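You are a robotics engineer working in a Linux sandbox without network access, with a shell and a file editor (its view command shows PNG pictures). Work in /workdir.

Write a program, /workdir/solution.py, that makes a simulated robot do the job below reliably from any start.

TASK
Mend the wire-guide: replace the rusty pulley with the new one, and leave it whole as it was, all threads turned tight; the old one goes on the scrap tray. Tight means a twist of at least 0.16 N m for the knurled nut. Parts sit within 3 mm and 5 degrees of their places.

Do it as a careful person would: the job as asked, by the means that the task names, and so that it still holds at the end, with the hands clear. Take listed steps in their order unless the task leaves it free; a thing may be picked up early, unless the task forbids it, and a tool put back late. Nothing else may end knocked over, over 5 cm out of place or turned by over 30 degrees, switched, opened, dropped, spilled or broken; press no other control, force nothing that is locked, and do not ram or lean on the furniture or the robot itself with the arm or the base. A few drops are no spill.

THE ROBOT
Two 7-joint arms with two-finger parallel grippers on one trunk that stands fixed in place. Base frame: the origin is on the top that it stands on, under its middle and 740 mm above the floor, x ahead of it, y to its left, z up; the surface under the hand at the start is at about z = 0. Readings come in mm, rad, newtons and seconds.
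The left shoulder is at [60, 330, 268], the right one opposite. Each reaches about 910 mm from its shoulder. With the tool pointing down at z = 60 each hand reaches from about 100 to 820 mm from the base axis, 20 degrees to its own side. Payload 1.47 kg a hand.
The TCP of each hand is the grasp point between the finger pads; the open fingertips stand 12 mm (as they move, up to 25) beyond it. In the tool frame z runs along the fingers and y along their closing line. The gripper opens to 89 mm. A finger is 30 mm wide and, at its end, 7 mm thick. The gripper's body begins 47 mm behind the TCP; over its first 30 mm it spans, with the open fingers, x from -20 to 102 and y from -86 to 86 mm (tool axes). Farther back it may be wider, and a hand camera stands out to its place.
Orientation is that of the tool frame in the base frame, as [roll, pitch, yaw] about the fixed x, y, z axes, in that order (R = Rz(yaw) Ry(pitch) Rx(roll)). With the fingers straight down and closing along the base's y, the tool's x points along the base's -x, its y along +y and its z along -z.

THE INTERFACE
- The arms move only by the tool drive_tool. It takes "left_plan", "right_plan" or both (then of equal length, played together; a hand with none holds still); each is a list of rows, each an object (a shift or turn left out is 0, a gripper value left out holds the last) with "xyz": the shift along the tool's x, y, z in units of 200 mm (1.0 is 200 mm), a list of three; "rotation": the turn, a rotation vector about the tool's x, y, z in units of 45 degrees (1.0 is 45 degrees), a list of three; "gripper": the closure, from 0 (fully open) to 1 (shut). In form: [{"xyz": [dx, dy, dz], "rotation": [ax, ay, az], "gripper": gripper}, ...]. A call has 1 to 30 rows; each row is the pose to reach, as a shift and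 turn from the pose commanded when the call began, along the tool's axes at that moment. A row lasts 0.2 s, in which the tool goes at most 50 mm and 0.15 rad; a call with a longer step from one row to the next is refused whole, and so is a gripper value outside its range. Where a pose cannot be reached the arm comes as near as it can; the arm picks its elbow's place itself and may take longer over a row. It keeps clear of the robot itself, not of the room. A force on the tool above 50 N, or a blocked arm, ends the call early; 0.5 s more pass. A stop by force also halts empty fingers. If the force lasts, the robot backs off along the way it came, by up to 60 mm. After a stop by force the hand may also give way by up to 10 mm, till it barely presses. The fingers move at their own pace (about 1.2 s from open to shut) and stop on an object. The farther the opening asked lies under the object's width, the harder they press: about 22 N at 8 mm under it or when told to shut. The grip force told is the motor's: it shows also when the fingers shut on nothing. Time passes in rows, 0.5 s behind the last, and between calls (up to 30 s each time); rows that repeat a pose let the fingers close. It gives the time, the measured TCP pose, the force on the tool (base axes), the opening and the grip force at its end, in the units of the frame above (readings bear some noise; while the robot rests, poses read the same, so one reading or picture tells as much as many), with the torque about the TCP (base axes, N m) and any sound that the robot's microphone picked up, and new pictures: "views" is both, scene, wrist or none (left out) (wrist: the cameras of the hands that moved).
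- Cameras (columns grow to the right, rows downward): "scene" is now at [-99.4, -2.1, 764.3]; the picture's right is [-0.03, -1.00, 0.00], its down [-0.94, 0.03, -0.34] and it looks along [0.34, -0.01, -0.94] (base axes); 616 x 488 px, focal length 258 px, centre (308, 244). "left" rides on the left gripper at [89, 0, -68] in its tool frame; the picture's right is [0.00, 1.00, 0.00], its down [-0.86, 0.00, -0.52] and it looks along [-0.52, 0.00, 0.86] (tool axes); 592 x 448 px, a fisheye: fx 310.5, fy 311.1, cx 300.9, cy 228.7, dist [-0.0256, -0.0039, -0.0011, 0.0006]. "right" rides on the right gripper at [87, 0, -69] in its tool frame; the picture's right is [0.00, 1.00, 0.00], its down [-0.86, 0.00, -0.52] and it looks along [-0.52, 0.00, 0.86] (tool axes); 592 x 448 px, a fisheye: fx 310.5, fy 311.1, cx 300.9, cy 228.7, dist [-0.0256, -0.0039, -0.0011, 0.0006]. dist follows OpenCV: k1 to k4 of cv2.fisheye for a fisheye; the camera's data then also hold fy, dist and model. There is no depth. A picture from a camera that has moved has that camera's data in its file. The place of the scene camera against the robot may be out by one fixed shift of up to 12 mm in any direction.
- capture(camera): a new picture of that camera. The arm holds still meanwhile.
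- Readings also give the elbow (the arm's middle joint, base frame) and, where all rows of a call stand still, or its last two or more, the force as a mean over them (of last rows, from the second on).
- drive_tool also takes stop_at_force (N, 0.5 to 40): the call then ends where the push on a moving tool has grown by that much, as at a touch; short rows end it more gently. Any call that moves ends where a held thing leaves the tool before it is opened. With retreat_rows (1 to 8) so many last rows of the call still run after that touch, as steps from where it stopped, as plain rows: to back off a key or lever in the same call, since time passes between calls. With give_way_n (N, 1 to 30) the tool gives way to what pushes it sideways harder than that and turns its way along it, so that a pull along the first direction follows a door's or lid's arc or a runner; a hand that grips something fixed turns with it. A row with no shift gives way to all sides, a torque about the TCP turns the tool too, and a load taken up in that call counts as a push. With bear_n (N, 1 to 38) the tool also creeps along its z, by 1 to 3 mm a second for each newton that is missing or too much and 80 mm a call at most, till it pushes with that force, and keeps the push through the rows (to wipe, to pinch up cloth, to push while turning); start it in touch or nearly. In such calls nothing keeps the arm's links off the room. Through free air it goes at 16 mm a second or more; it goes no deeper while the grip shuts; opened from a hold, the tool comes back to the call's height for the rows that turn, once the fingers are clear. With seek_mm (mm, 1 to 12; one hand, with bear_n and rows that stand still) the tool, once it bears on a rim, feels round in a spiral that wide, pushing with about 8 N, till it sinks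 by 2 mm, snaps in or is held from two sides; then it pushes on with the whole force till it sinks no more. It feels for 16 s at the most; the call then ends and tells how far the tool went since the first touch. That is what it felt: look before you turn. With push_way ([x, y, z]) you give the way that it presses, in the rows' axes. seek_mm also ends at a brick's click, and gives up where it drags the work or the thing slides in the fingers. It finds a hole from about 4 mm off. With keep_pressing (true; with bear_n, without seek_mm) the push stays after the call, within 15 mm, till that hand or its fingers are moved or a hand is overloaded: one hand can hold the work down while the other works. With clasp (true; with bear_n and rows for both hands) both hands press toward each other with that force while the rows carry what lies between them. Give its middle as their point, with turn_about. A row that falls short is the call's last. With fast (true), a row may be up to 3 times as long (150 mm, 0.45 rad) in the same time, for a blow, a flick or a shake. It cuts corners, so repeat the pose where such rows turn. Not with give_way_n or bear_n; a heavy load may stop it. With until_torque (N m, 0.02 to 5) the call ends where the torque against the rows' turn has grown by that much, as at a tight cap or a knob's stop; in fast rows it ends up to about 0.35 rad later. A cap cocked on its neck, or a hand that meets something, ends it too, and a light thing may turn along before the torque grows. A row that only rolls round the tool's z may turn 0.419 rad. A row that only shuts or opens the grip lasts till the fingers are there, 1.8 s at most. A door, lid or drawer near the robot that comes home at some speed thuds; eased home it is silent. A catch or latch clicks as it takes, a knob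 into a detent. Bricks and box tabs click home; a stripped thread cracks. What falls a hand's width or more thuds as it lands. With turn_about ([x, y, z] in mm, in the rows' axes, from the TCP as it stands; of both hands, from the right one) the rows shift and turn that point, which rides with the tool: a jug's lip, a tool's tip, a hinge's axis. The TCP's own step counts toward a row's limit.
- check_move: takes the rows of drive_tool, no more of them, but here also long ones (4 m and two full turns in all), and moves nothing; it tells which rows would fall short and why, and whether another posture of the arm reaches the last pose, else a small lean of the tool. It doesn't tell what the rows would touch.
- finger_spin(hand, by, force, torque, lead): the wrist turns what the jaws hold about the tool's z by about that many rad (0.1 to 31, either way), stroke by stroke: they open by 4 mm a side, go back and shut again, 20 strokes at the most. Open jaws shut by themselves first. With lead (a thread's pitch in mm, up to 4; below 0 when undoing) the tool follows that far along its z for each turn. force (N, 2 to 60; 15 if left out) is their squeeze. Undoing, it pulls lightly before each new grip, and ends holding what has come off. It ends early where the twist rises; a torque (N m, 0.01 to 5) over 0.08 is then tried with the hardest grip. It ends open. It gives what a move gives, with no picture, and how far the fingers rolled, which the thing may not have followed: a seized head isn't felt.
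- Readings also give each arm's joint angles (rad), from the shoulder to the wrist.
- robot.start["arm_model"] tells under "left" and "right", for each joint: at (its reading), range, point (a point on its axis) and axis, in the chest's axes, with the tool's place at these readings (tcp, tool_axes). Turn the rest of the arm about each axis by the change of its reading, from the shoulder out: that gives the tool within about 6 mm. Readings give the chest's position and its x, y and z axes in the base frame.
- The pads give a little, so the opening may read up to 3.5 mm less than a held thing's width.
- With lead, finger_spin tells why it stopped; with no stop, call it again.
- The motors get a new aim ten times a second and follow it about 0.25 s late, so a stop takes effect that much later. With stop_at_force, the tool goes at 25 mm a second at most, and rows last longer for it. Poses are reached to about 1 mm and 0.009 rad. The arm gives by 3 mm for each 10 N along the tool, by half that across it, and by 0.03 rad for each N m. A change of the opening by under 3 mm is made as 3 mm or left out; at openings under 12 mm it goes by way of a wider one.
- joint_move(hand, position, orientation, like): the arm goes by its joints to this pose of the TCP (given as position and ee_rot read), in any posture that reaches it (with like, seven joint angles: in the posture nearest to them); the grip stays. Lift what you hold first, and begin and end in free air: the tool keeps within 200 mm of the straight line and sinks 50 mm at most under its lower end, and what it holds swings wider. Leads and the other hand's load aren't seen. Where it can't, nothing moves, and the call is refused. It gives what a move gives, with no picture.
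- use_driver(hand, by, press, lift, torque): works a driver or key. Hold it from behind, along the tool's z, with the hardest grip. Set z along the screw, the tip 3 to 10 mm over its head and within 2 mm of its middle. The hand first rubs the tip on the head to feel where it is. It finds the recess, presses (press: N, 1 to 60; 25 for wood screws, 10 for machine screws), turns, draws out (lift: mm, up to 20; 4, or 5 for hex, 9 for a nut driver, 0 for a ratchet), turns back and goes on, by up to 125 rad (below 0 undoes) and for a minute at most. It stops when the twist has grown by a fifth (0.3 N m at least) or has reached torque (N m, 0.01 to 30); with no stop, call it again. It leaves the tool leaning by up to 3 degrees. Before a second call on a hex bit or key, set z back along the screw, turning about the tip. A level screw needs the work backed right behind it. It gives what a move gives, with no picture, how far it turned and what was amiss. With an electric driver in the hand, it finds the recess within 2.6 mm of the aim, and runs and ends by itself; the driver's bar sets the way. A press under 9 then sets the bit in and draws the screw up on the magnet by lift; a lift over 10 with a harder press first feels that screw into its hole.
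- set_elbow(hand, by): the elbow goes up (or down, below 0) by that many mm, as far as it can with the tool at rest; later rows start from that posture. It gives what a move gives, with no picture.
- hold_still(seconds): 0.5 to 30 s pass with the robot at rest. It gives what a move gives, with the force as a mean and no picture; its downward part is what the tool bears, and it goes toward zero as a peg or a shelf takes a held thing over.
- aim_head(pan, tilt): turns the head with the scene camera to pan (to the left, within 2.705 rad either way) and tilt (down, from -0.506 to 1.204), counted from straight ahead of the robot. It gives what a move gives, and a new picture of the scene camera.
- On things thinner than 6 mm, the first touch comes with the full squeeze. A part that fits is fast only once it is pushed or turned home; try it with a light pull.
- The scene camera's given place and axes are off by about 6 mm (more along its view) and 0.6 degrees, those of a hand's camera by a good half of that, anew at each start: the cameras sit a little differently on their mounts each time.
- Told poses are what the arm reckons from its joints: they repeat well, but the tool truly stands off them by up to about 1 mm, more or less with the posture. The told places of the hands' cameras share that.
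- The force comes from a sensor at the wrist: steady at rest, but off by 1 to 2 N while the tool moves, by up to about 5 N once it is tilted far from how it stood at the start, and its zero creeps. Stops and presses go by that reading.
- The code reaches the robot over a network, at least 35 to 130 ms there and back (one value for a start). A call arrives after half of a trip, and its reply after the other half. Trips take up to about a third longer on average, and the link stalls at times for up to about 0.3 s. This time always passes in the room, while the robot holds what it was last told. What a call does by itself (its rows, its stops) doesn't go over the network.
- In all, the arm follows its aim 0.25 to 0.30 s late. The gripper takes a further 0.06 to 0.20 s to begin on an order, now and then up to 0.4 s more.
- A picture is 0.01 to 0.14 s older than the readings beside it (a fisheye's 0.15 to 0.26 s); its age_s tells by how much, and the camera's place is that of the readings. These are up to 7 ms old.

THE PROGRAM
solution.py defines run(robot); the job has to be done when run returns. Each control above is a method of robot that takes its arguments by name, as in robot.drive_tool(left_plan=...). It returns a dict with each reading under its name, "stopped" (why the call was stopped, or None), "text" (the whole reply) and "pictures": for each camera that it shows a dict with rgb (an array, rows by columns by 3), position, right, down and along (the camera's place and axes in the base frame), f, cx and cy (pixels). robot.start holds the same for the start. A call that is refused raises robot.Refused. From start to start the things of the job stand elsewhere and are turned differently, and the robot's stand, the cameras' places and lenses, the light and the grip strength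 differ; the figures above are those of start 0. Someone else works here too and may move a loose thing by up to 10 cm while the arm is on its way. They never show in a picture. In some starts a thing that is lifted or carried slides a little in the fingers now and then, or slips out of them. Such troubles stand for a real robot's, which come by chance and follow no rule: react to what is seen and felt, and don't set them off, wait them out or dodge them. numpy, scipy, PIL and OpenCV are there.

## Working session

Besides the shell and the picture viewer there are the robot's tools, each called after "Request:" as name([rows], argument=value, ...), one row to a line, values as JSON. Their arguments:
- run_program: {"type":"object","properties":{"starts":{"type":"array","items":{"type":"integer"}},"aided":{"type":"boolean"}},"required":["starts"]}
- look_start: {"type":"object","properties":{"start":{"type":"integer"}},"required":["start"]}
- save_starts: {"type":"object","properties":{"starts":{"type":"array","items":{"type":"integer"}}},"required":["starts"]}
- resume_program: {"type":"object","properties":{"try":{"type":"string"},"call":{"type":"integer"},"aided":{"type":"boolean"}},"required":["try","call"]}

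Start 0 reads:
t: 0.0
left_position: [367.3, 281.7, 339.7]
left_ee_rot: [3.141, 0.0, 3.141]
left_force: [-0.1, 0.0, 0.0]
left_moment: [-0.01, -0.01, 0.0]
left_gripper_width: 88.8
left_finger_force: 0.1
left_joint angles: [0.654, -0.616, -0.353, 2.232, -0.201, 1.499, -2.765]
left_elbow: [-32.1, 422.9, 536.0]
right_position: [386.2, -63.7, 343.3]
right_ee_rot: [3.142, 0.0, 3.141]
right_force: [0.1, 0.1, 0.0]
right_moment: [-0.01, 0.01, 0.0]
right_gripper_width: 88.8
right_finger_force: 0.0
right_joint angles: [0.634, -0.194, 0.045, 1.918, 0.009, 1.419, -2.464]
right_elbow: [55.1, -331.1, 566.0]
chest position: [0.1, -0.0, 267.8]
chest axes: [[1.0, 0.0004, 0.0], [-0.0004, 1.0, 0.0], [0.0, 0.0, 1.0]]
head pan, tilt: [-0.033, 1.218]
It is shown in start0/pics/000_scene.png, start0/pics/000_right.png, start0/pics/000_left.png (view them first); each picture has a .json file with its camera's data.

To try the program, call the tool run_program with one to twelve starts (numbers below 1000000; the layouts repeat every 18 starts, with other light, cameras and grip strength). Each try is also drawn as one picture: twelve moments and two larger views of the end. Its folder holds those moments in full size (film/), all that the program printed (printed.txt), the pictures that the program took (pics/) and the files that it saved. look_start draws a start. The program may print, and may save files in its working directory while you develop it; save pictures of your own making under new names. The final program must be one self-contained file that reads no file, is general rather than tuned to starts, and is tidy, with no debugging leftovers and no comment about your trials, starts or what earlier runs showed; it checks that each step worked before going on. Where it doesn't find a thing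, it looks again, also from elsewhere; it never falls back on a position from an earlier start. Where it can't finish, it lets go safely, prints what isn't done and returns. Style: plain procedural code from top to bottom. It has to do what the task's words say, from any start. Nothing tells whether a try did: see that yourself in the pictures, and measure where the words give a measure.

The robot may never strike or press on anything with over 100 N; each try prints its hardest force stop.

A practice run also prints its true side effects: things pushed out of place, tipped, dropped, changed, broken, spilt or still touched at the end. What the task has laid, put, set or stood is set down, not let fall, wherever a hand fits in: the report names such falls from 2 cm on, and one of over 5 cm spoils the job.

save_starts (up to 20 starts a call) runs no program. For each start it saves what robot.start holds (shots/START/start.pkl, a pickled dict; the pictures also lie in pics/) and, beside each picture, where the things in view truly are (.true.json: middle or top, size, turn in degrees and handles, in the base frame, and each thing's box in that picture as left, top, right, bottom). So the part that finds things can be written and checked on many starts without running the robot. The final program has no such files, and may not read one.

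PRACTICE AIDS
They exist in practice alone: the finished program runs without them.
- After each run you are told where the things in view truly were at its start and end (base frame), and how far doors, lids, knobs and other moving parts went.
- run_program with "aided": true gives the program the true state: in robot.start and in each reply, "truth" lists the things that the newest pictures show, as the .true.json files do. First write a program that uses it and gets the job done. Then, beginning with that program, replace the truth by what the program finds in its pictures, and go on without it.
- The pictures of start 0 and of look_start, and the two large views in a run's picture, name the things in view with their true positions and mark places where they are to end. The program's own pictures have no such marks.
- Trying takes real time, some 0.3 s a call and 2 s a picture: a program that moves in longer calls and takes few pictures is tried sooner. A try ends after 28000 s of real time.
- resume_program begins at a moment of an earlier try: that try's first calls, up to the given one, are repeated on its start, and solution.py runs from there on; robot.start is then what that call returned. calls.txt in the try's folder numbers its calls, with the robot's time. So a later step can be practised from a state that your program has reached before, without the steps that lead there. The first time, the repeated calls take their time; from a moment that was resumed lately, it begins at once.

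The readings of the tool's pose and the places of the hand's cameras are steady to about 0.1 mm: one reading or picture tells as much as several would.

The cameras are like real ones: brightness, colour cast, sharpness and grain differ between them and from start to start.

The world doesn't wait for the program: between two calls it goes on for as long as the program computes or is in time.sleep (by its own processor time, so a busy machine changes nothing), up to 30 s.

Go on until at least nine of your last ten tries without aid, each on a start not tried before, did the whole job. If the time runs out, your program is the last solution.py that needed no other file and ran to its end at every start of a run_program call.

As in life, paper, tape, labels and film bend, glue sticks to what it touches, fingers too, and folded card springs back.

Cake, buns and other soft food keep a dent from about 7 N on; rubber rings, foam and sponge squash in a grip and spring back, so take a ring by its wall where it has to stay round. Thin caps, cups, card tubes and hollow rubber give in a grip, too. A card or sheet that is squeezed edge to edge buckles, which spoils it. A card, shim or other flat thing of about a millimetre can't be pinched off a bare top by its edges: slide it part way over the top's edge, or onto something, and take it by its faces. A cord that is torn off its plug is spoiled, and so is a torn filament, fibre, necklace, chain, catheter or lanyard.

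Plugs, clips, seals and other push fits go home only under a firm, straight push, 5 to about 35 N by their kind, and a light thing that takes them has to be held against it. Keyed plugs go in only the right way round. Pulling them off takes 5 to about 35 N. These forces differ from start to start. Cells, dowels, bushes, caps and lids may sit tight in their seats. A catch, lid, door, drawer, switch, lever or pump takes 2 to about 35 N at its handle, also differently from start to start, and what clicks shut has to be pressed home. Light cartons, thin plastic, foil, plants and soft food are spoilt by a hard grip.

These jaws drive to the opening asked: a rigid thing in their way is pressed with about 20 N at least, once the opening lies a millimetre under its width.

```bash
cd /workdir; ls -laR . | head -50; cat start0/pics/*.json
```

```text
.:
total 16
drwxr-xr-x  4 agent agent 4096 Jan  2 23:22 .
drwxr-xr-x 22 root  root  4096 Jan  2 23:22 ..
drwxr-xr-x  2 agent agent 4096 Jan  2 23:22 pics
drwxr-xr-x  3 agent agent 4096 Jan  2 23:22 start0

./pics:
total 8
drwxr-xr-x 2 agent agent 4096 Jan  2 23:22 .
drwxr-xr-x 4 agent agent 4096 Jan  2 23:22 ..

./start0:
total 12
drwxr-xr-x 3 agent agent 4096 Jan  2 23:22 .
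drwxr-xr-x 4 agent agent 4096 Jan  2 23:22 ..
drwxr-xr-x 2 agent agent 4096 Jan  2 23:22 pics

./start0/pics:
total 1144
drwxr-xr-x 2 agent agent   4096 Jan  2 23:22 .
drwxr-xr-x 3 agent agent   4096 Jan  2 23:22 ..
-rw-r--r-- 1 agent agent    267 Jan  1  1970 000_left.json
-rw-r--r-- 1 agent agent 400334 Jan  1  1970 000_left.png
-rw-r--r-- 1 agent agent    271 Jan  1  1970 000_right.json
-rw-r--r-- 1 agent agent 328984 Jan  1  1970 000_right.png
-rw-r--r-- 1 agent agent    195 Jan  1  1970 000_scene.json
-rw-r--r-- 1 agent agent 414669 Jan  1  1970 000_scene.png
{"position": [278.1, 281.2, 409.7], "right": [-0.001, 1.0, 0.0006], "down": [0.8563, 0.0005, 0.5167], "along": [0.5167, 0.001, -0.8563], "f": 310.5, "cx": 300.9, "cy": 228.7, "fy": 311.1, "dist": [-0.0256, -0.0039, -0.0011, 0.0006], "model": "fisheye", "age_s": 0.22}{"position": [299.5, -63.7, 411.9], "right": [-0.0008, 1.0, -0.0001], "down": [0.8558, 0.0008, 0.5173], "along": [0.5173, 0.0002, -0.8558], "f": 310.5, "cx": 300.9, "cy": 228.7, "fy": 311.1, "dist": [-0.0256, -0.0039, -0.0011, 0.0006], "model": "fisheye", "age_s": 0.224}{"position": [-99.4, -2.1, 764.3], "right": [-0.0332, -0.9994, 0.0], "down": [-0.9382, 0.0311, -0.3446], "along": [0.3444, -0.0114, -0.9388], "f": 258.0, "cx": 308.0, "cy": 244.0, "age_s": 0.044}
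```

View /workdir/start0/pics/000_scene.png

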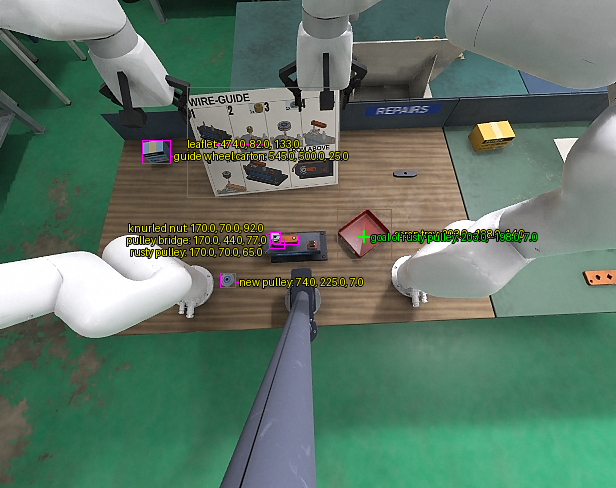

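View /workdir/start0/pics/000_right.png

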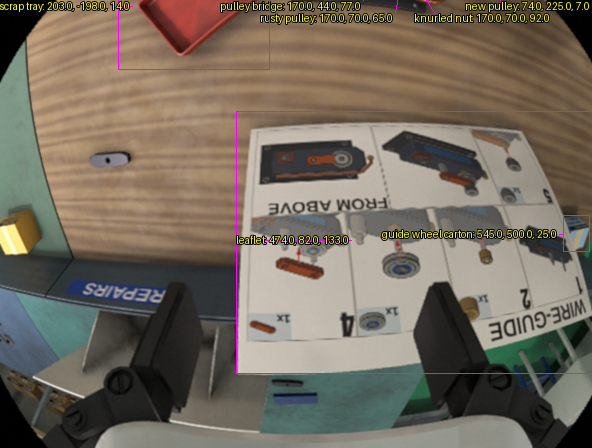

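View /workdir/start0/pics/000_left.png

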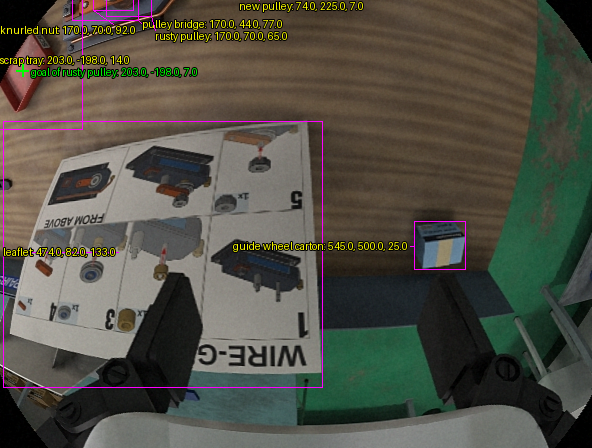

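Request:
save_starts(starts=[0,1,2,3,4,5,6,7,8,9,10,11,12,13,14,15,16,17])

```text
shots/0: start.pkl, pics/000_scene.true.json, pics/000_right.true.json, pics/000_left.true.json
shots/1: start.pkl, pics/000_scene.true.json, pics/000_right.true.json, pics/000_left.true.json
shots/2: start.pkl, pics/000_scene.true.json, pics/000_right.true.json, pics/000_left.true.json
shots/3: start.pkl, pics/000_scene.true.json, pics/000_right.true.json, pics/000_left.true.json
shots/4: start.pkl, pics/000_scene.true.json, pics/000_right.true.json, pics/000_left.true.json
shots/5: start.pkl, pics/000_scene.true.json, pics/000_right.true.json, pics/000_left.true.json
shots/6: start.pkl, pics/000_scene.true.json, pics/000_right.true.json, pics/000_left.true.json
shots/7: start.pkl, pics/000_scene.true.json, pics/000_right.true.json, pics/000_left.true.json
shots/8: start.pkl, pics/000_scene.true.json, pics/000_right.true.json, pics/000_left.true.json
shots/9: start.pkl, pics/000_scene.true.json, pics/000_right.true.json, pics/000_left.true.json
shots/10: start.pkl, pics/000_scene.true.json, pics/000_right.true.json, pics/000_left.true.json
shots/11: start.pkl, pics/000_scene.true.json, pics/000_right.true.json, pics/000_left.true.json
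shots/12: start.pkl, pics/000_scene.true.json, pics/000_right.true.json, pics/000_left.true.json
shots/13: start.pkl, pics/000_scene.true.json, pics/000_right.true.json, pics/000_left.true.json
shots/14: start.pkl, pics/000_scene.true.json, pics/000_right.true.json, pics/000_left.true.json
shots/15: start.pkl, pics/000_scene.true.json, pics/000_right.true.json, pics/000_left.true.json
shots/16: start.pkl, pics/000_scene.true.json, pics/000_right.true.json, pics/000_left.true.json
shots/17: start.pkl, pics/000_scene.true.json, pics/000_right.true.json, pics/000_left.true.json
```

Request:
look_start(start=1)

```text
t: 0.0
left_position: [352.0, 171.2, 374.1]
left_ee_rot: [-3.141, 0.0, 3.142]
left_force: [0.1, 0.0, 0.1]
left_moment: [0.0, 0.01, 0.0]
left_gripper_width: 88.8
left_finger_force: 0.0
left_joint angles: [1.087, -0.539, -0.417, 2.07, -0.209, 1.573, -2.419]
left_elbow: [28.1, 437.2, 544.0]
right_position: [368.6, -133.4, 324.7]
right_ee_rot: [3.142, 0.0, 3.14]
right_force: [0.1, 0.1, 0.0]
right_moment: [-0.01, 0.01, 0.0]
right_gripper_width: 88.8
right_finger_force: 0.1
right_joint angles: [0.965, -0.41, -0.321, 2.142, -0.129, 1.391, -2.449]
right_elbow: [33.0, -397.8, 556.9]
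chest position: [0.1, 0.1, 268.2]
chest axes: [[1.0, -0.0002, 0.0], [0.0002, 1.0, 0.0], [0.0, 0.0, 1.0]]
head pan, tilt: [0.136, 1.014]
pictures: runs/002_start1/pics/000_scene.png, runs/002_start1/pics/000_right.png, runs/002_start1/pics/000_left.png
```

```bash
cd /workdir; cat shots/0/pics/000_scene.true.json; echo; python3 -c "
import pickle
d=pickle.load(open('shots/0/start.pkl','rb'))
for k,v in d.items():
    if k=='pictures':
        for c,p in v.items(): print(c,{a:(b if a!='rgb' else b.shape) for a,b in p.items()})
    else: print(k,v)
"; nproc; free -g; python3 -c "import cv2,scipy,numpy;print(cv2.__version__,scipy.__version__,numpy.__version__)"; pip list 2>/dev/null
```

```text
{"time_s": 0.0, "things": [{"name": "new pulley", "centre": [74.0, 225.0, 7.0], "size": [42.0, 42.0, 14.0], "yaw": 178.0, "tilt": 0, "foot_top_z": [0.0, 14.0], "box": [220, 273, 235, 287]}, {"name": "pulley bridge", "centre": [170.0, 44.0, 77.0], "size": [76.0, 22.0, 10.0], "yaw": -90.0, "tilt": 0, "foot_top_z": [72.0, 82.0], "box": [273, 235, 298, 244]}, {"name": "knurled nut", "centre": [170.0, 70.0, 92.0], "size": [28.0, 28.0, 19.0], "yaw": -90.0, "tilt": 0, "foot_top_z": [82.0, 101.0], "box": [270, 232, 280, 243]}, {"name": "rusty pulley", "centre": [170.0, 70.0, 65.0], "size": [42.0, 42.0, 14.0], "yaw": -90.0, "tilt": 0, "foot_top_z": [58.0, 72.0], "box": [269, 239, 284, 248]}, {"name": "scrap tray", "centre": [203.0, -198.0, 14.0], "size": [110.0, 130.0, 28.0], "yaw": -145.0, "tilt": 0, "foot_top_z": [0.0, 28.0], "box": [337, 209, 391, 259]}, {"name": "leaflet", "centre": [474.0, 82.0, 133.0], "size": [420.0, 193.0, 265.0], "yaw": -86.0, "tilt": 0, "foot_top_z": [0.0, 265.0], "box": [187, 87, 339, 197]}, {"name": "guide wheel carton", "centre": [545.0, 500.0, 25.0], "size": [70.0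, 50.0, 50.0], "yaw": -82.0, "tilt": 0, "foot_top_z": [0.0, 50.0], "box": [142, 140, 170, 163]}]}
stopped None
text t: 0.0
left_position: [367.3, 281.7, 339.7]
left_ee_rot: [3.141, 0.0, 3.141]
left_force: [-0.1, 0.0, 0.0]
left_moment: [-0.01, -0.01, 0.0]
left_gripper_width: 88.8
left_finger_force: 0.1
left_joint angles: [0.654, -0.616, -0.353, 2.232, -0.201, 1.499, -2.765]
left_elbow: [-32.1, 422.9, 536.0]
right_position: [386.2, -63.7, 343.3]
right_ee_rot: [3.142, 0.0, 3.141]
right_force: [0.1, 0.1, 0.0]
right_moment: [-0.01, 0.01, 0.0]
right_gripper_width: 88.8
right_finger_force: 0.0
right_joint angles: [0.634, -0.194, 0.045, 1.918, 0.009, 1.419, -2.464]
right_elbow: [55.1, -331.1, 566.0]
chest position: [0.1, -0.0, 267.8]
chest axes: [[1.0, 0.0004, 0.0], [-0.0004, 1.0, 0.0], [0.0, 0.0, 1.0]]
head pan, tilt: [-0.033, 1.218]
t 0.0
left_position [367.3, 281.7, 339.7]
left_ee_rot [3.141, 0.0, 3.141]
left_force [-0.1, 0.0, 0.0]
left_moment [-0.01, -0.01, 0.0]
left_gripper_width 88.8
left_finger_force 0.1
left_joint angles [0.654, -0.616, -0.353, 2.232, -0.201, 1.499, -2.765]
left_elbow [-32.1, 422.9, 536.0]
right_position [386.2, -63.7, 343.3]
right_ee_rot [3.142, 0.0, 3.141]
right_force [0.1, 0.1, 0.0]
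right_moment [-0.01, 0.01, 0.0]
right_gripper_width 88.8
right_finger_force 0.0
right_joint angles [0.634, -0.194, 0.045, 1.918, 0.009, 1.419, -2.464]
right_elbow [55.1, -331.1, 566.0]
chest position [0.1, -0.0, 267.8]
chest axes [[1.0, 0.0004, 0.0], [-0.0004, 1.0, 0.0], [0.0, 0.0, 1.0]]
head pan, tilt [-0.033, 1.218]
scene {'position': array([-99.4,  -2.1, 764.3]), 'right': array([-0.0332, -0.9994,  0.    ]), 'down': array([-0.9382,  0.0311, -0.3446]), 'along': array([ 0.3444, -0.0114, -0.9388]), 'f': 258.0, 'cx': 308.0, 'cy': 244.0, 'age_s': 0.044, 'rgb': (488, 616, 3)}
right {'position': array([299.5, -63.7, 411.9]), 'right': array([-8.e-04,  1.e+00, -1.e-04]), 'down': array([8.558e-01, 8.000e-04, 5.173e-01]), 'along': array([ 5.173e-01,  2.000e-04, -8.558e-01]), 'f': 310.5, 'cx': 300.9, 'cy': 228.7, 'fy': 311.1, 'dist': array([-0.0256, -0.0039, -0.0011,  0.0006]), 'model': 'fisheye', 'age_s': 0.224, 'rgb': (448, 592, 3)}
left {'position': array([278.1, 281.2, 409.7]), 'right': array([-1.e-03,  1.e+00,  6.e-04]), 'down': array([8.563e-01, 5.000e-04, 5.167e-01]), 'along': array([ 0.5167,  0.001 , -0.8563]), 'f': 310.5, 'cx': 300.9, 'cy': 228.7, 'fy': 311.1, 'dist': array([-0.0256, -0.0039, -0.0011,  0.0006]), 'model': 'fisheye', 'age_s': 0.22, 'rgb': (448, 592, 3)}
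arm_model {'left': {'at': [0.65432, -0.61662, -0.35256, 2.23158, -0.20141, 1.49924, -2.76373], 'range': [[-3.05433, 3.05433], [-2.02458, 2.05949], [-3.05433, 3.05433], [-0.05236, 3.15905], [-3.05433, 3.05433], [-1.65806, 3.10669], [-3.05433, 3.05433]], 'point': [[60.0, 330.0, 0.0], [60.0, 330.0, 0.0], [-74.5, 433.1, 239.1], [-31.5, 423.1, 267.6], [296.8, 309.5, 318.6], [296.8, 309.5, 318.6], [367.4, 281.5, 221.5]], 'axis': [[0.0, 0.0, -1.0], [0.6086, 0.7935, 0.0], [0.4589, -0.352, -0.8158], [0.3477, 0.9161, -0.1997], [-0.9272, 0.3676, 0.0722], [0.3686, 0.9296, -0.0001], [0.0007, -0.0001, 1.0]], 'slides': [False, False, False, False, False, False, False], 'tcp': [367.3, 281.6, 71.7], 'tool_axes': [[-1.0, -0.0003, 0.0007], [-0.0003, 1.0, 0.0001], [-0.0007, 0.0001, -1.0]]}, 'right': {'at': [0.63373, -0.19443, 0.0452, 1.91759, 0.0082, 1.4186, -2.4651], 'range': [[-3.05433, 3.05433], [-2.02458, 2.05949], [-3.05433, 3.05433], [-0.05236, 3.15905], [-3.05433, 3.05433], [-1.65806, 3.10669], [-3.05433, 3.05433]], 'point': [[60.0, -330.0, 0.0], [60.0, -330.0, 0.0], [14.4, -363.5, 287.5], [54.5, -331.1, 297.6], [327.1, -111.2, 322.2], [327.1, -111.2, 322.2], [386.4, -63.7, 225.2]], 'axis': [[0.0, 0.0, 1.0], [-0.5922, 0.8058, 0.0], [-0.1557, -0.1144, 0.9812], [-0.6273, 0.7787, -0.0087], [0.7705, 0.619, -0.1519], [-0.6264, 0.7795, -0.0007], [0.0002, -0.0007, -1.0]], 'slides': [False, False, False, False, False, False, False], 'tcp': [386.4, -63.8, 75.4], 'tool_axes': [[-1.0, -0.0003, -0.0002], [-0.0003, 1.0, -0.0007], [0.0002, -0.0007, -1.0]]}}
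2
               total        used        free      shared  buff/cache   available
Mem:               3           0           3           0           0           3
Swap:              0           0           0
4.12.0 1.16.1 2.3.5
```

View /workdir/runs/002_start1/pics/000_scene.png

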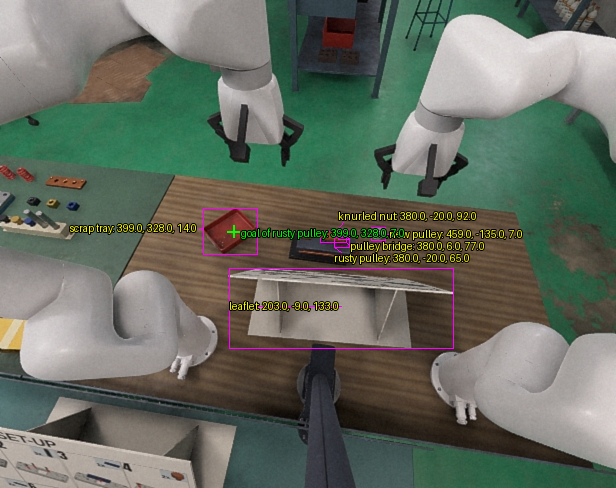

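```bash
cd /workdir; python3 -c "
import json,pickle
for s in range(18):
    T={}
    for c in ['scene','left','right']:
        for t in json.load(open(f'shots/{s}/pics/000_{c}.true.json'))['things']:
            T.setdefault(t['name'],t); T[t['name']].setdefault('cams',[]).append(c)
    d=pickle.load(open(f'shots/{s}/start.pkl','rb'))
    print('==',s,d['left_position'],d['right_position'],d['head pan, tilt'],d['pictures']['scene']['position'],d['pictures']['scene']['f'],d['chest position'],d['arm_model']['left']['point'][0])
    for n,t in sorted(T.items()): print('   ',n,t['centre'],t['size'],t['yaw'],t['tilt'],t['cams'], {k:v for k,v in t.items() if k not in ('name','centre','size','yaw','tilt','cams','box','foot_top_z')})
"
python3 -c "
from PIL import Image
for k in range(3):
    im=Image.new('RGB',(616*3,488*2))
    for i in range(6):
        im.paste(Image.open(f'/workdir/shots/{k*6+i}/pics/000_scene.png'),(616*(i%3),488*(i//3)))
    im.save(f'/workdir/pics/m{k}.png')
"
```

```text
== 0 [367.3, 281.7, 339.7] [386.2, -63.7, 343.3] [-0.033, 1.218] [-99.4  -2.1 764.3] 258.0 [0.1, -0.0, 267.8] [60.0, 330.0, 0.0]
    guide wheel carton [545.0, 500.0, 25.0] [70.0, 50.0, 50.0] -82.0 0 ['scene', 'left', 'right'] {}
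    knurled nut [170.0, 70.0, 92.0] [28.0, 28.0, 19.0] -90.0 0 ['scene', 'left', 'right'] {}
    leaflet [474.0, 82.0, 133.0] [420.0, 193.0, 265.0] -86.0 0 ['scene', 'left', 'right'] {}
    new pulley [74.0, 225.0, 7.0] [42.0, 42.0, 14.0] 178.0 0 ['scene', 'left', 'right'] {}
    pulley bridge [170.0, 44.0, 77.0] [76.0, 22.0, 10.0] -90.0 0 ['scene', 'left', 'right'] {}
    rusty pulley [170.0, 70.0, 65.0] [42.0, 42.0, 14.0] -90.0 0 ['scene', 'left', 'right'] {}
    scrap tray [203.0, -198.0, 14.0] [110.0, 130.0, 28.0] -145.0 0 ['scene', 'left', 'right'] {}
== 1 [352.0, 171.2, 374.1] [368.6, -133.4, 324.7] [0.136, 1.014] [-82.5  10.7 778.6] 288.4 [0.1, 0.1, 268.2] [60.0, 330.0, 0.0]
    knurled nut [380.0, -20.0, 92.0] [28.0, 28.0, 19.0] 90.0 0 ['scene', 'left', 'right'] {}
    leaflet [203.0, -9.0, 133.0] [420.0, 193.0, 265.0] 93.0 0 ['scene', 'left', 'right'] {}
    new pulley [459.0, -135.0, 7.0] [42.0, 42.0, 14.0] -164.0 0 ['scene', 'left', 'right'] {}
    pulley bridge [380.0, 6.0, 77.0] [76.0, 22.0, 10.0] 90.0 0 ['scene', 'left', 'right'] {}
    rusty pulley [380.0, -20.0, 65.0] [42.0, 42.0, 14.0] 90.0 0 ['scene', 'left', 'right'] {}
    scrap tray [399.0, 328.0, 14.0] [110.0, 130.0, 28.0] -130.0 0 ['scene', 'left', 'right'] {}
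== 2 [328.8, 325.9, 360.6] [505.8, -81.5, 385.0] [-0.15, 1.197] [-98.1  -9.4 765.7] 233.5 [-0.1, 0.2, 268.0] [60.0, 330.0, 0.0]
    guide wheel carton [495.0, 500.0, 25.0] [70.0, 50.0, 50.0] -82.0 0 ['scene', 'left', 'right'] {}
    knurled nut [120.0, 70.0, 92.0] [28.0, 28.0, 19.0] -90.0 0 ['scene', 'left', 'right'] {}
    leaflet [407.0, 115.0, 133.0] [420.0, 193.0, 265.0] -99.0 0 ['scene', 'scene', 'left', 'left', 'right', 'right'] {}
    new pulley [197.0, 252.0, 7.0] [42.0, 42.0, 14.0] 9.0 0 ['scene', 'left', 'right'] {}
    pulley bridge [120.0, 44.0, 77.0] [76.0, 22.0, 10.0] -90.0 0 ['scene', 'left', 'right'] {}
    rusty pulley [120.0, 70.0, 65.0] [42.0, 42.0, 14.0] -90.0 0 ['scene', 'left', 'right'] {}
    scrap tray [177.0, -170.0, 14.0] [110.0, 130.0, 28.0] 121.0 0 ['scene', 'left', 'right'] {}
== 3 [379.2, 403.1, 356.8] [390.6, 31.1, 362.4] [0.007, 1.192] [-9.69e+01  5.00e-01  7.66e+02] 289.7 [-0.1, 0.0, 268.0] [60.0, 330.0, 0.0]
    guide wheel carton [545.0, 600.0, 25.0] [70.0, 50.0, 50.0] -82.0 0 ['scene', 'left', 'right'] {}
    knurled nut [170.0, 170.0, 92.0] [28.0, 28.0, 19.0] -90.0 0 ['scene', 'left', 'right'] {}
    leaflet [376.0, 244.0, 133.0] [420.0, 193.0, 265.0] -88.0 0 ['scene', 'left', 'right'] {}
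    new pulley [59.0, 136.0, 7.0] [42.0, 42.0, 14.0] -135.0 0 ['scene', 'left', 'right'] {}
    pulley bridge [170.0, 144.0, 77.0] [76.0, 22.0, 10.0] -90.0 0 ['scene', 'left', 'right'] {}
    rusty pulley [170.0, 170.0, 65.0] [42.0, 42.0, 14.0] -90.0 0 ['scene', 'left', 'right'] {}
    scrap tray [301.0, -88.0, 14.0] [110.0, 130.0, 28.0] -49.0 0 ['scene', 'left', 'right'] {}
== 4 [501.6, 11.5, 282.0] [435.2, -379.2, 324.0] [-0.192, 1.126] [-92.3 -13.2 770.3] 266.5 [0.1, 0.0, 267.9] [60.0, 330.0, 0.0]
    clamp strap [420.0, -470.0, 6.0] [80.0, 22.0, 11.0] -93.0 0 ['scene', 'left', 'right'] {}
    knurled nut [170.0, -30.0, 92.0] [28.0, 28.0, 19.0] -90.0 0 ['scene', 'left', 'right'] {}
    leaflet [418.0, 15.0, 133.0] [420.0, 193.0, 265.0] -94.0 0 ['scene', 'scene', 'left', 'left', 'right', 'right'] {}
    new pulley [91.0, 210.0, 7.0] [42.0, 42.0, 14.0] -124.0 0 ['scene', 'left', 'right'] {}
    pulley bridge [170.0, -56.0, 77.0] [76.0, 22.0, 10.0] -90.0 0 ['scene', 'left', 'right'] {}
    pulley spacer [170.0, -30.0, 52.0] [18.0, 18.0, 12.0] -90.0 0 ['scene', 'left', 'right'] {}
    rusty pulley [170.0, -30.0, 65.0] [42.0, 42.0, 14.0] -90.0 0 ['scene', 'left', 'right'] {}
    scrap tray [268.0, -331.0, 14.0] [110.0, 130.0, 28.0] 11.0 0 ['scene', 'left', 'right'] {}
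== 5 [361.8, 288.5, 321.0] [380.8, -90.8, 348.0] [-0.204, 1.03] [-84.7 -15.6 777.4] 243.0 [0.2, -0.1, 268.0] [60.0, 330.0, 0.0]
    clamp strap [420.0, -370.0, 6.0] [80.0, 22.0, 11.0] -93.0 0 ['scene', 'left', 'right'] {}
    guide wheel carton [545.0, 500.0, 25.0] [70.0, 50.0, 50.0] -82.0 0 ['scene', 'left', 'right'] {}
    knurled nut [170.0, 70.0, 92.0] [28.0, 28.0, 19.0] -90.0 0 ['scene', 'left', 'right'] {}
    leaflet [441.0, 74.0, 133.0] [420.0, 193.0, 265.0] -97.0 0 ['scene', 'left', 'right'] {}
    new pulley [261.0, 227.0, 7.0] [42.0, 42.0, 14.0] 148.0 0 ['scene', 'left', 'right'] {}
    pulley bridge [170.0, 44.0, 77.0] [76.0, 22.0, 10.0] -90.0 0 ['scene', 'left', 'right'] {}
    rusty pulley [170.0, 70.0, 65.0] [42.0, 42.0, 14.0] -90.0 0 ['scene', 'left', 'right'] {}
    scrap tray [193.0, -172.0, 14.0] [110.0, 130.0, 28.0] 36.0 0 ['scene', 'left', 'right'] {}
== 6 [339.5, 195.0, 355.5] [388.6, -44.2, 331.8] [-0.325, 1.251] [-105.4  -18.4  762.4] 248.1 [0.1, 0.1, 268.0] [60.0, 330.0, 0.0]
    knurled nut [170.0, 70.0, 92.0] [28.0, 28.0, 19.0] -90.0 0 ['scene', 'left', 'right'] {}
    leaflet [475.0, 116.0, 133.0] [420.0, 193.0, 265.0] -85.0 0 ['scene', 'left', 'right'] {}
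    new pulley [224.0, 117.0, 7.0] [42.0, 42.0, 14.0] 76.0 0 ['scene', 'left', 'right'] {}
    pulley bridge [170.0, 44.0, 77.0] [76.0, 22.0, 10.0] -90.0 0 ['scene', 'left', 'right'] {}
    rusty pulley [170.0, 70.0, 65.0] [42.0, 42.0, 14.0] -90.0 0 ['scene', 'left', 'right'] {}
    scrap tray [50.0, -144.0, 14.0] [110.0, 130.0, 28.0] 85.0 0 ['scene', 'left', 'right'] {}
== 7 [389.6, 250.0, 327.1] [388.4, -53.3, 339.8] [-0.255, 1.251] [-104.3  -14.6  762.4] 292.0 [0.1, 0.0, 268.0] [60.0, 330.0, 0.0]
    guide wheel carton [545.0, 500.0, 25.0] [70.0, 50.0, 50.0] -82.0 0 ['scene', 'left', 'right'] {}
    knurled nut [170.0, 70.0, 92.0] [28.0, 28.0, 19.0] -90.0 0 ['scene', 'left', 'right'] {}
    leaflet [431.0, 184.0, 133.0] [420.0, 193.0, 265.0] -98.0 0 ['scene', 'left', 'right'] {}
    new pulley [135.0, 166.0, 7.0] [42.0, 42.0, 14.0] 85.0 0 ['scene', 'left', 'right'] {}
    pulley bridge [170.0, 44.0, 77.0] [76.0, 22.0, 10.0] -90.0 0 ['scene', 'left', 'right'] {}
    rusty pulley [170.0, 70.0, 65.0] [42.0, 42.0, 14.0] -90.0 0 ['scene', 'left', 'right'] {}
    scrap tray [75.0, -155.0, 14.0] [110.0, 130.0, 28.0] -110.0 0 ['scene', 'left', 'right'] {}
== 8 [422.4, 481.9, 296.2] [462.6, 10.4, 346.8] [-0.082, 1.148] [-93.2  -5.5 768.8] 278.0 [-0.1, 0.0, 268.0] [60.0, 330.0, 0.0]
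    clamp strap [420.0, -270.0, 6.0] [80.0, 22.0, 11.0] -93.0 0 ['scene', 'left', 'right'] {}
    guide wheel carton [545.0, 600.0, 25.0] [70.0, 50.0, 50.0] -82.0 0 ['scene', 'left', 'right'] {}
    knurled nut [170.0, 170.0, 92.0] [28.0, 28.0, 19.0] -90.0 0 ['scene', 'left', 'right'] {}
    leaflet [474.0, 164.0, 133.0] [420.0, 193.0, 265.0] -80.0 0 ['scene', 'left', 'right'] {}
    new pulley [274.0, 150.0, 7.0] [42.0, 42.0, 14.0] 87.0 0 ['scene', 'left', 'right'] {}
    pulley bridge [170.0, 144.0, 77.0] [76.0, 22.0, 10.0] -90.0 0 ['scene', 'left', 'right'] {}
    pulley spacer [170.0, 170.0, 52.0] [18.0, 18.0, 12.0] -90.0 0 ['scene', 'left', 'right'] {}
    rusty pulley [170.0, 170.0, 65.0] [42.0, 42.0, 14.0] -90.0 0 ['scene', 'left', 'right'] {}
    scrap tray [164.0, -157.0, 14.0] [110.0, 130.0, 28.0] 7.0 0 ['scene', 'left', 'right'] {}
== 9 [420.8, 480.8, 355.0] [388.8, 47.8, 319.2] [-0.241, 1.14] [-94.1 -16.2 769.4] 251.3 [-0.0, 0.2, 267.8] [60.0, 330.0, 0.0]
    clamp strap [420.0, -270.0, 6.0] [80.0, 22.0, 11.0] -93.0 0 ['scene', 'left', 'right'] {}
    guide wheel carton [545.0, 600.0, 25.0] [70.0, 50.0, 50.0] -82.0 0 ['scene', 'left', 'right'] {}
    knurled nut [170.0, 170.0, 92.0] [28.0, 28.0, 19.0] -90.0 0 ['scene', 'left', 'right'] {}
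    leaflet [458.0, 64.0, 133.0] [420.0, 193.0, 265.0] -93.0 0 ['scene', 'left', 'right'] {}
    new pulley [99.0, 128.0, 7.0] [42.0, 42.0, 14.0] 11.0 0 ['scene', 'left', 'right'] {}
    pulley bridge [170.0, 144.0, 77.0] [76.0, 22.0, 10.0] -90.0 0 ['scene', 'left', 'right'] {}
    rusty pulley [170.0, 170.0, 65.0] [42.0, 42.0, 14.0] -90.0 0 ['scene', 'left', 'right'] {}
    scrap tray [136.0, -108.0, 14.0] [110.0, 130.0, 28.0] 32.0 0 ['scene', 'left', 'right'] {}
== 10 [352.7, 169.2, 321.0] [377.3, -105.0, 363.4] [-0.119, 1.133] [-92.   -8.1 770. ] 257.7 [-0.2, 0.1, 268.0] [60.0, 330.0, 0.0]
    clamp strap [420.0, -370.0, 6.0] [80.0, 22.0, 11.0] -93.0 0 ['scene', 'left', 'right'] {}
    knurled nut [170.0, 70.0, 92.0] [28.0, 28.0, 19.0] -90.0 0 ['scene', 'left', 'right'] {}
    leaflet [455.0, 57.0, 133.0] [420.0, 193.0, 265.0] -91.0 0 ['scene', 'left', 'right'] {}
    new pulley [240.0, 132.0, 7.0] [42.0, 42.0, 14.0] 145.0 0 ['scene', 'left', 'right'] {}
    pulley bridge [170.0, 44.0, 77.0] [76.0, 22.0, 10.0] -90.0 0 ['scene', 'left', 'right'] {}
    rusty pulley [170.0, 70.0, 65.0] [42.0, 42.0, 14.0] -90.0 0 ['scene', 'left', 'right'] {}
    scrap tray [296.0, -255.0, 14.0] [110.0, 130.0, 28.0] 92.0 0 ['scene', 'left', 'right'] {}
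== 11 [364.0, 285.8, 336.3] [390.6, -36.8, 305.1] [0.115, 0.988] [-80.4   9.1 780.6] 234.3 [-0.1, 0.0, 268.1] [60.0, 330.0, 0.0]
    clamp strap [420.0, -370.0, 6.0] [80.0, 22.0, 11.0] -93.0 0 ['scene', 'left', 'right'] {}
    guide wheel carton [545.0, 500.0, 25.0] [70.0, 50.0, 50.0] -82.0 0 ['scene', 'left', 'right'] {}
    knurled nut [170.0, 70.0, 92.0] [28.0, 28.0, 19.0] -90.0 0 ['scene', 'left', 'right'] {}
    leaflet [414.0, 153.0, 133.0] [420.0, 193.0, 265.0] -103.0 0 ['scene', 'left', 'right'] {}
    new pulley [121.0, 221.0, 7.0] [42.0, 42.0, 14.0] 171.0 0 ['scene', 'left', 'right'] {}
    pulley bridge [170.0, 44.0, 77.0] [76.0, 22.0, 10.0] -90.0 0 ['scene', 'left', 'right'] {}
    rusty pulley [170.0, 70.0, 65.0] [42.0, 42.0, 14.0] -90.0 0 ['scene', 'left', 'right'] {}
    scrap tray [282.0, -186.0, 14.0] [110.0, 130.0, 28.0] 130.0 0 ['scene', 'left', 'right'] {}
== 12 [410.8, 427.5, 295.1] [389.2, 33.3, 304.0] [0.265, 1.22] [-101.6   15.9  764.3] 284.0 [-0.1, -0.0, 267.9] [60.0, 330.0, 0.0]
    clamp strap [420.0, -270.0, 6.0] [80.0, 22.0, 11.0] -93.0 0 ['scene', 'left', 'right'] {}
    guide wheel carton [545.0, 600.0, 25.0] [70.0, 50.0, 50.0] -82.0 0 ['scene', 'left', 'right'] {}
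    knurled nut [170.0, 170.0, 92.0] [28.0, 28.0, 19.0] -90.0 0 ['scene', 'left', 'right'] {}
    leaflet [468.0, 165.0, 133.0] [420.0, 193.0, 265.0] -93.0 0 ['scene', 'left', 'right'] {}
    new pulley [162.0, 360.0, 7.0] [42.0, 42.0, 14.0] -85.0 0 ['scene', 'left', 'right'] {}
    pulley bridge [170.0, 144.0, 77.0] [76.0, 22.0, 10.0] -90.0 0 ['scene', 'left', 'right'] {}
    rusty pulley [170.0, 170.0, 65.0] [42.0, 42.0, 14.0] -90.0 0 ['scene', 'left', 'right'] {}
    scrap tray [158.0, -142.0, 14.0] [110.0, 130.0, 28.0] 21.0 0 ['scene', 'left', 'right'] {}
== 13 [445.4, 478.3, 339.1] [390.7, 28.3, 331.5] [0.312, 1.063] [-89.3  22.8 774.8] 263.4 [-0.1, -0.1, 268.1] [60.0, 330.0, 0.0]
    clamp strap [420.0, -270.0, 6.0] [80.0, 22.0, 11.0] -93.0 0 ['scene', 'left', 'right'] {}
    guide wheel carton [545.0, 600.0, 25.0] [70.0, 50.0, 50.0] -82.0 0 ['scene', 'left', 'right'] {}
    knurled nut [170.0, 170.0, 92.0] [28.0, 28.0, 19.0] -90.0 0 ['scene', 'left', 'right'] {}
    leaflet [499.0, 110.0, 133.0] [420.0, 193.0, 265.0] -88.0 0 ['scene', 'left', 'right'] {}
    new pulley [199.0, 379.0, 7.0] [42.0, 42.0, 14.0] 108.0 0 ['scene', 'left', 'right'] {}
    pulley bridge [170.0, 144.0, 77.0] [76.0, 22.0, 10.0] -90.0 0 ['scene', 'left', 'right'] {}
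    pulley spacer [170.0, 170.0, 52.0] [18.0, 18.0, 12.0] -90.0 0 ['scene', 'left', 'right'] {}
    rusty pulley [170.0, 170.0, 65.0] [42.0, 42.0, 14.0] -90.0 0 ['scene', 'left', 'right'] {}
    scrap tray [145.0, -88.0, 14.0] [110.0, 130.0, 28.0] -64.0 0 ['scene', 'left', 'right'] {}
== 14 [386.9, -60.5, 335.2] [324.2, -395.6, 373.1] [-0.578, 1.15] [-103.9  -36.5  768.7] 296.0 [0.1, -0.2, 268.2] [60.0, 330.0, 0.0]
    clamp strap [420.0, -570.0, 6.0] [80.0, 22.0, 11.0] -93.0 0 ['scene', 'left', 'right'] {}
    knurled nut [170.0, -130.0, 92.0] [28.0, 28.0, 19.0] -90.0 0 ['scene', 'left', 'right'] {}
    leaflet [459.0, -216.0, 133.0] [420.0, 193.0, 265.0] -94.0 0 ['scene', 'left', 'right'] {}
    new pulley [83.0, 69.0, 7.0] [42.0, 42.0, 14.0] 48.0 0 ['scene', 'left', 'right'] {}
    pulley bridge [170.0, -156.0, 77.0] [76.0, 22.0, 10.0] -90.0 0 ['scene', 'left', 'right'] {}
    rusty pulley [170.0, -130.0, 65.0] [42.0, 42.0, 14.0] -90.0 0 ['scene', 'left', 'right'] {}
    scrap tray [119.0, -497.0, 14.0] [110.0, 130.0, 28.0] 11.0 0 ['scene', 'left', 'right'] {}
== 15 [412.5, 209.5, 277.5] [383.5, -80.1, 362.6] [-0.368, 1.208] [-102.4  -22.2  765.1] 291.9 [-0.1, -0.0, 268.0] [60.0, 330.0, 0.0]
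    guide wheel carton [545.0, 500.0, 25.0] [70.0, 50.0, 50.0] -82.0 0 ['scene', 'left', 'right'] {}
    knurled nut [170.0, 70.0, 92.0] [28.0, 28.0, 19.0] -90.0 0 ['scene', 'left', 'right'] {}
    leaflet [382.0, 69.0, 133.0] [420.0, 193.0, 265.0] -103.0 0 ['scene', 'left', 'right'] {}
    new pulley [92.0, 49.0, 7.0] [42.0, 42.0, 14.0] 70.0 0 ['scene', 'left', 'right'] {}
    pulley bridge [170.0, 44.0, 77.0] [76.0, 22.0, 10.0] -90.0 0 ['scene', 'left', 'right'] {}
    rusty pulley [170.0, 70.0, 65.0] [42.0, 42.0, 14.0] -90.0 0 ['scene', 'left', 'right'] {}
    scrap tray [69.0, -159.0, 14.0] [110.0, 130.0, 28.0] -163.0 0 ['scene', 'left', 'right'] {}
== 16 [434.3, 414.1, 363.3] [390.6, -28.7, 309.0] [-0.086, 1.251] [-102.7   -5.   762.4] 298.1 [0.1, 0.1, 268.2] [60.0, 330.0, 0.0]
    guide wheel carton [545.0, 500.0, 25.0] [70.0, 50.0, 50.0] -82.0 0 ['scene', 'left', 'right'] {}
    knurled nut [170.0, 70.0, 92.0] [28.0, 28.0, 19.0] -90.0 0 ['scene', 'left', 'right'] {}
    leaflet [490.0, -14.0, 133.0] [420.0, 193.0, 265.0] -88.0 0 ['scene', 'left', 'right'] {}
    new pulley [-3.0, 221.0, 7.0] [42.0, 42.0, 14.0] 5.0 0 ['scene', 'left', 'right'] {}
    pulley bridge [170.0, 44.0, 77.0] [76.0, 22.0, 10.0] -90.0 0 ['scene', 'left', 'right'] {}
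    rusty pulley [170.0, 70.0, 65.0] [42.0, 42.0, 14.0] -90.0 0 ['scene', 'left', 'right'] {}
    scrap tray [151.0, -183.0, 14.0] [110.0, 130.0, 28.0] -46.0 0 ['scene', 'left', 'right'] {}
== 17 [389.5, 41.3, 336.3] [347.8, -305.4, 373.8] [-0.209, 1.079] [-88.6 -15.2 773.8] 276.3 [-0.2, -0.2, 268.0] [60.0, 330.0, 0.0]
    clamp strap [420.0, -470.0, 6.0] [80.0, 22.0, 11.0] -93.0 0 ['scene', 'left', 'right'] {}
    knurled nut [170.0, -30.0, 92.0] [28.0, 28.0, 19.0] -90.0 0 ['scene', 'left', 'right'] {}
    leaflet [394.0, -31.0, 133.0] [420.0, 193.0, 265.0] -75.0 0 ['scene', 'left', 'right'] {}
    new pulley [90.0, 210.0, 7.0] [42.0, 42.0, 14.0] 129.0 0 ['scene', 'left', 'right'] {}
    pulley bridge [170.0, -56.0, 77.0] [76.0, 22.0, 10.0] -90.0 0 ['scene', 'left', 'right'] {}
    rusty pulley [170.0, -30.0, 65.0] [42.0, 42.0, 14.0] -90.0 0 ['scene', 'left', 'right'] {}
    scrap tray [223.0, -367.0, 14.0] [110.0, 130.0, 28.0] -27.0 0 ['scene', 'left', 'right'] {}
```

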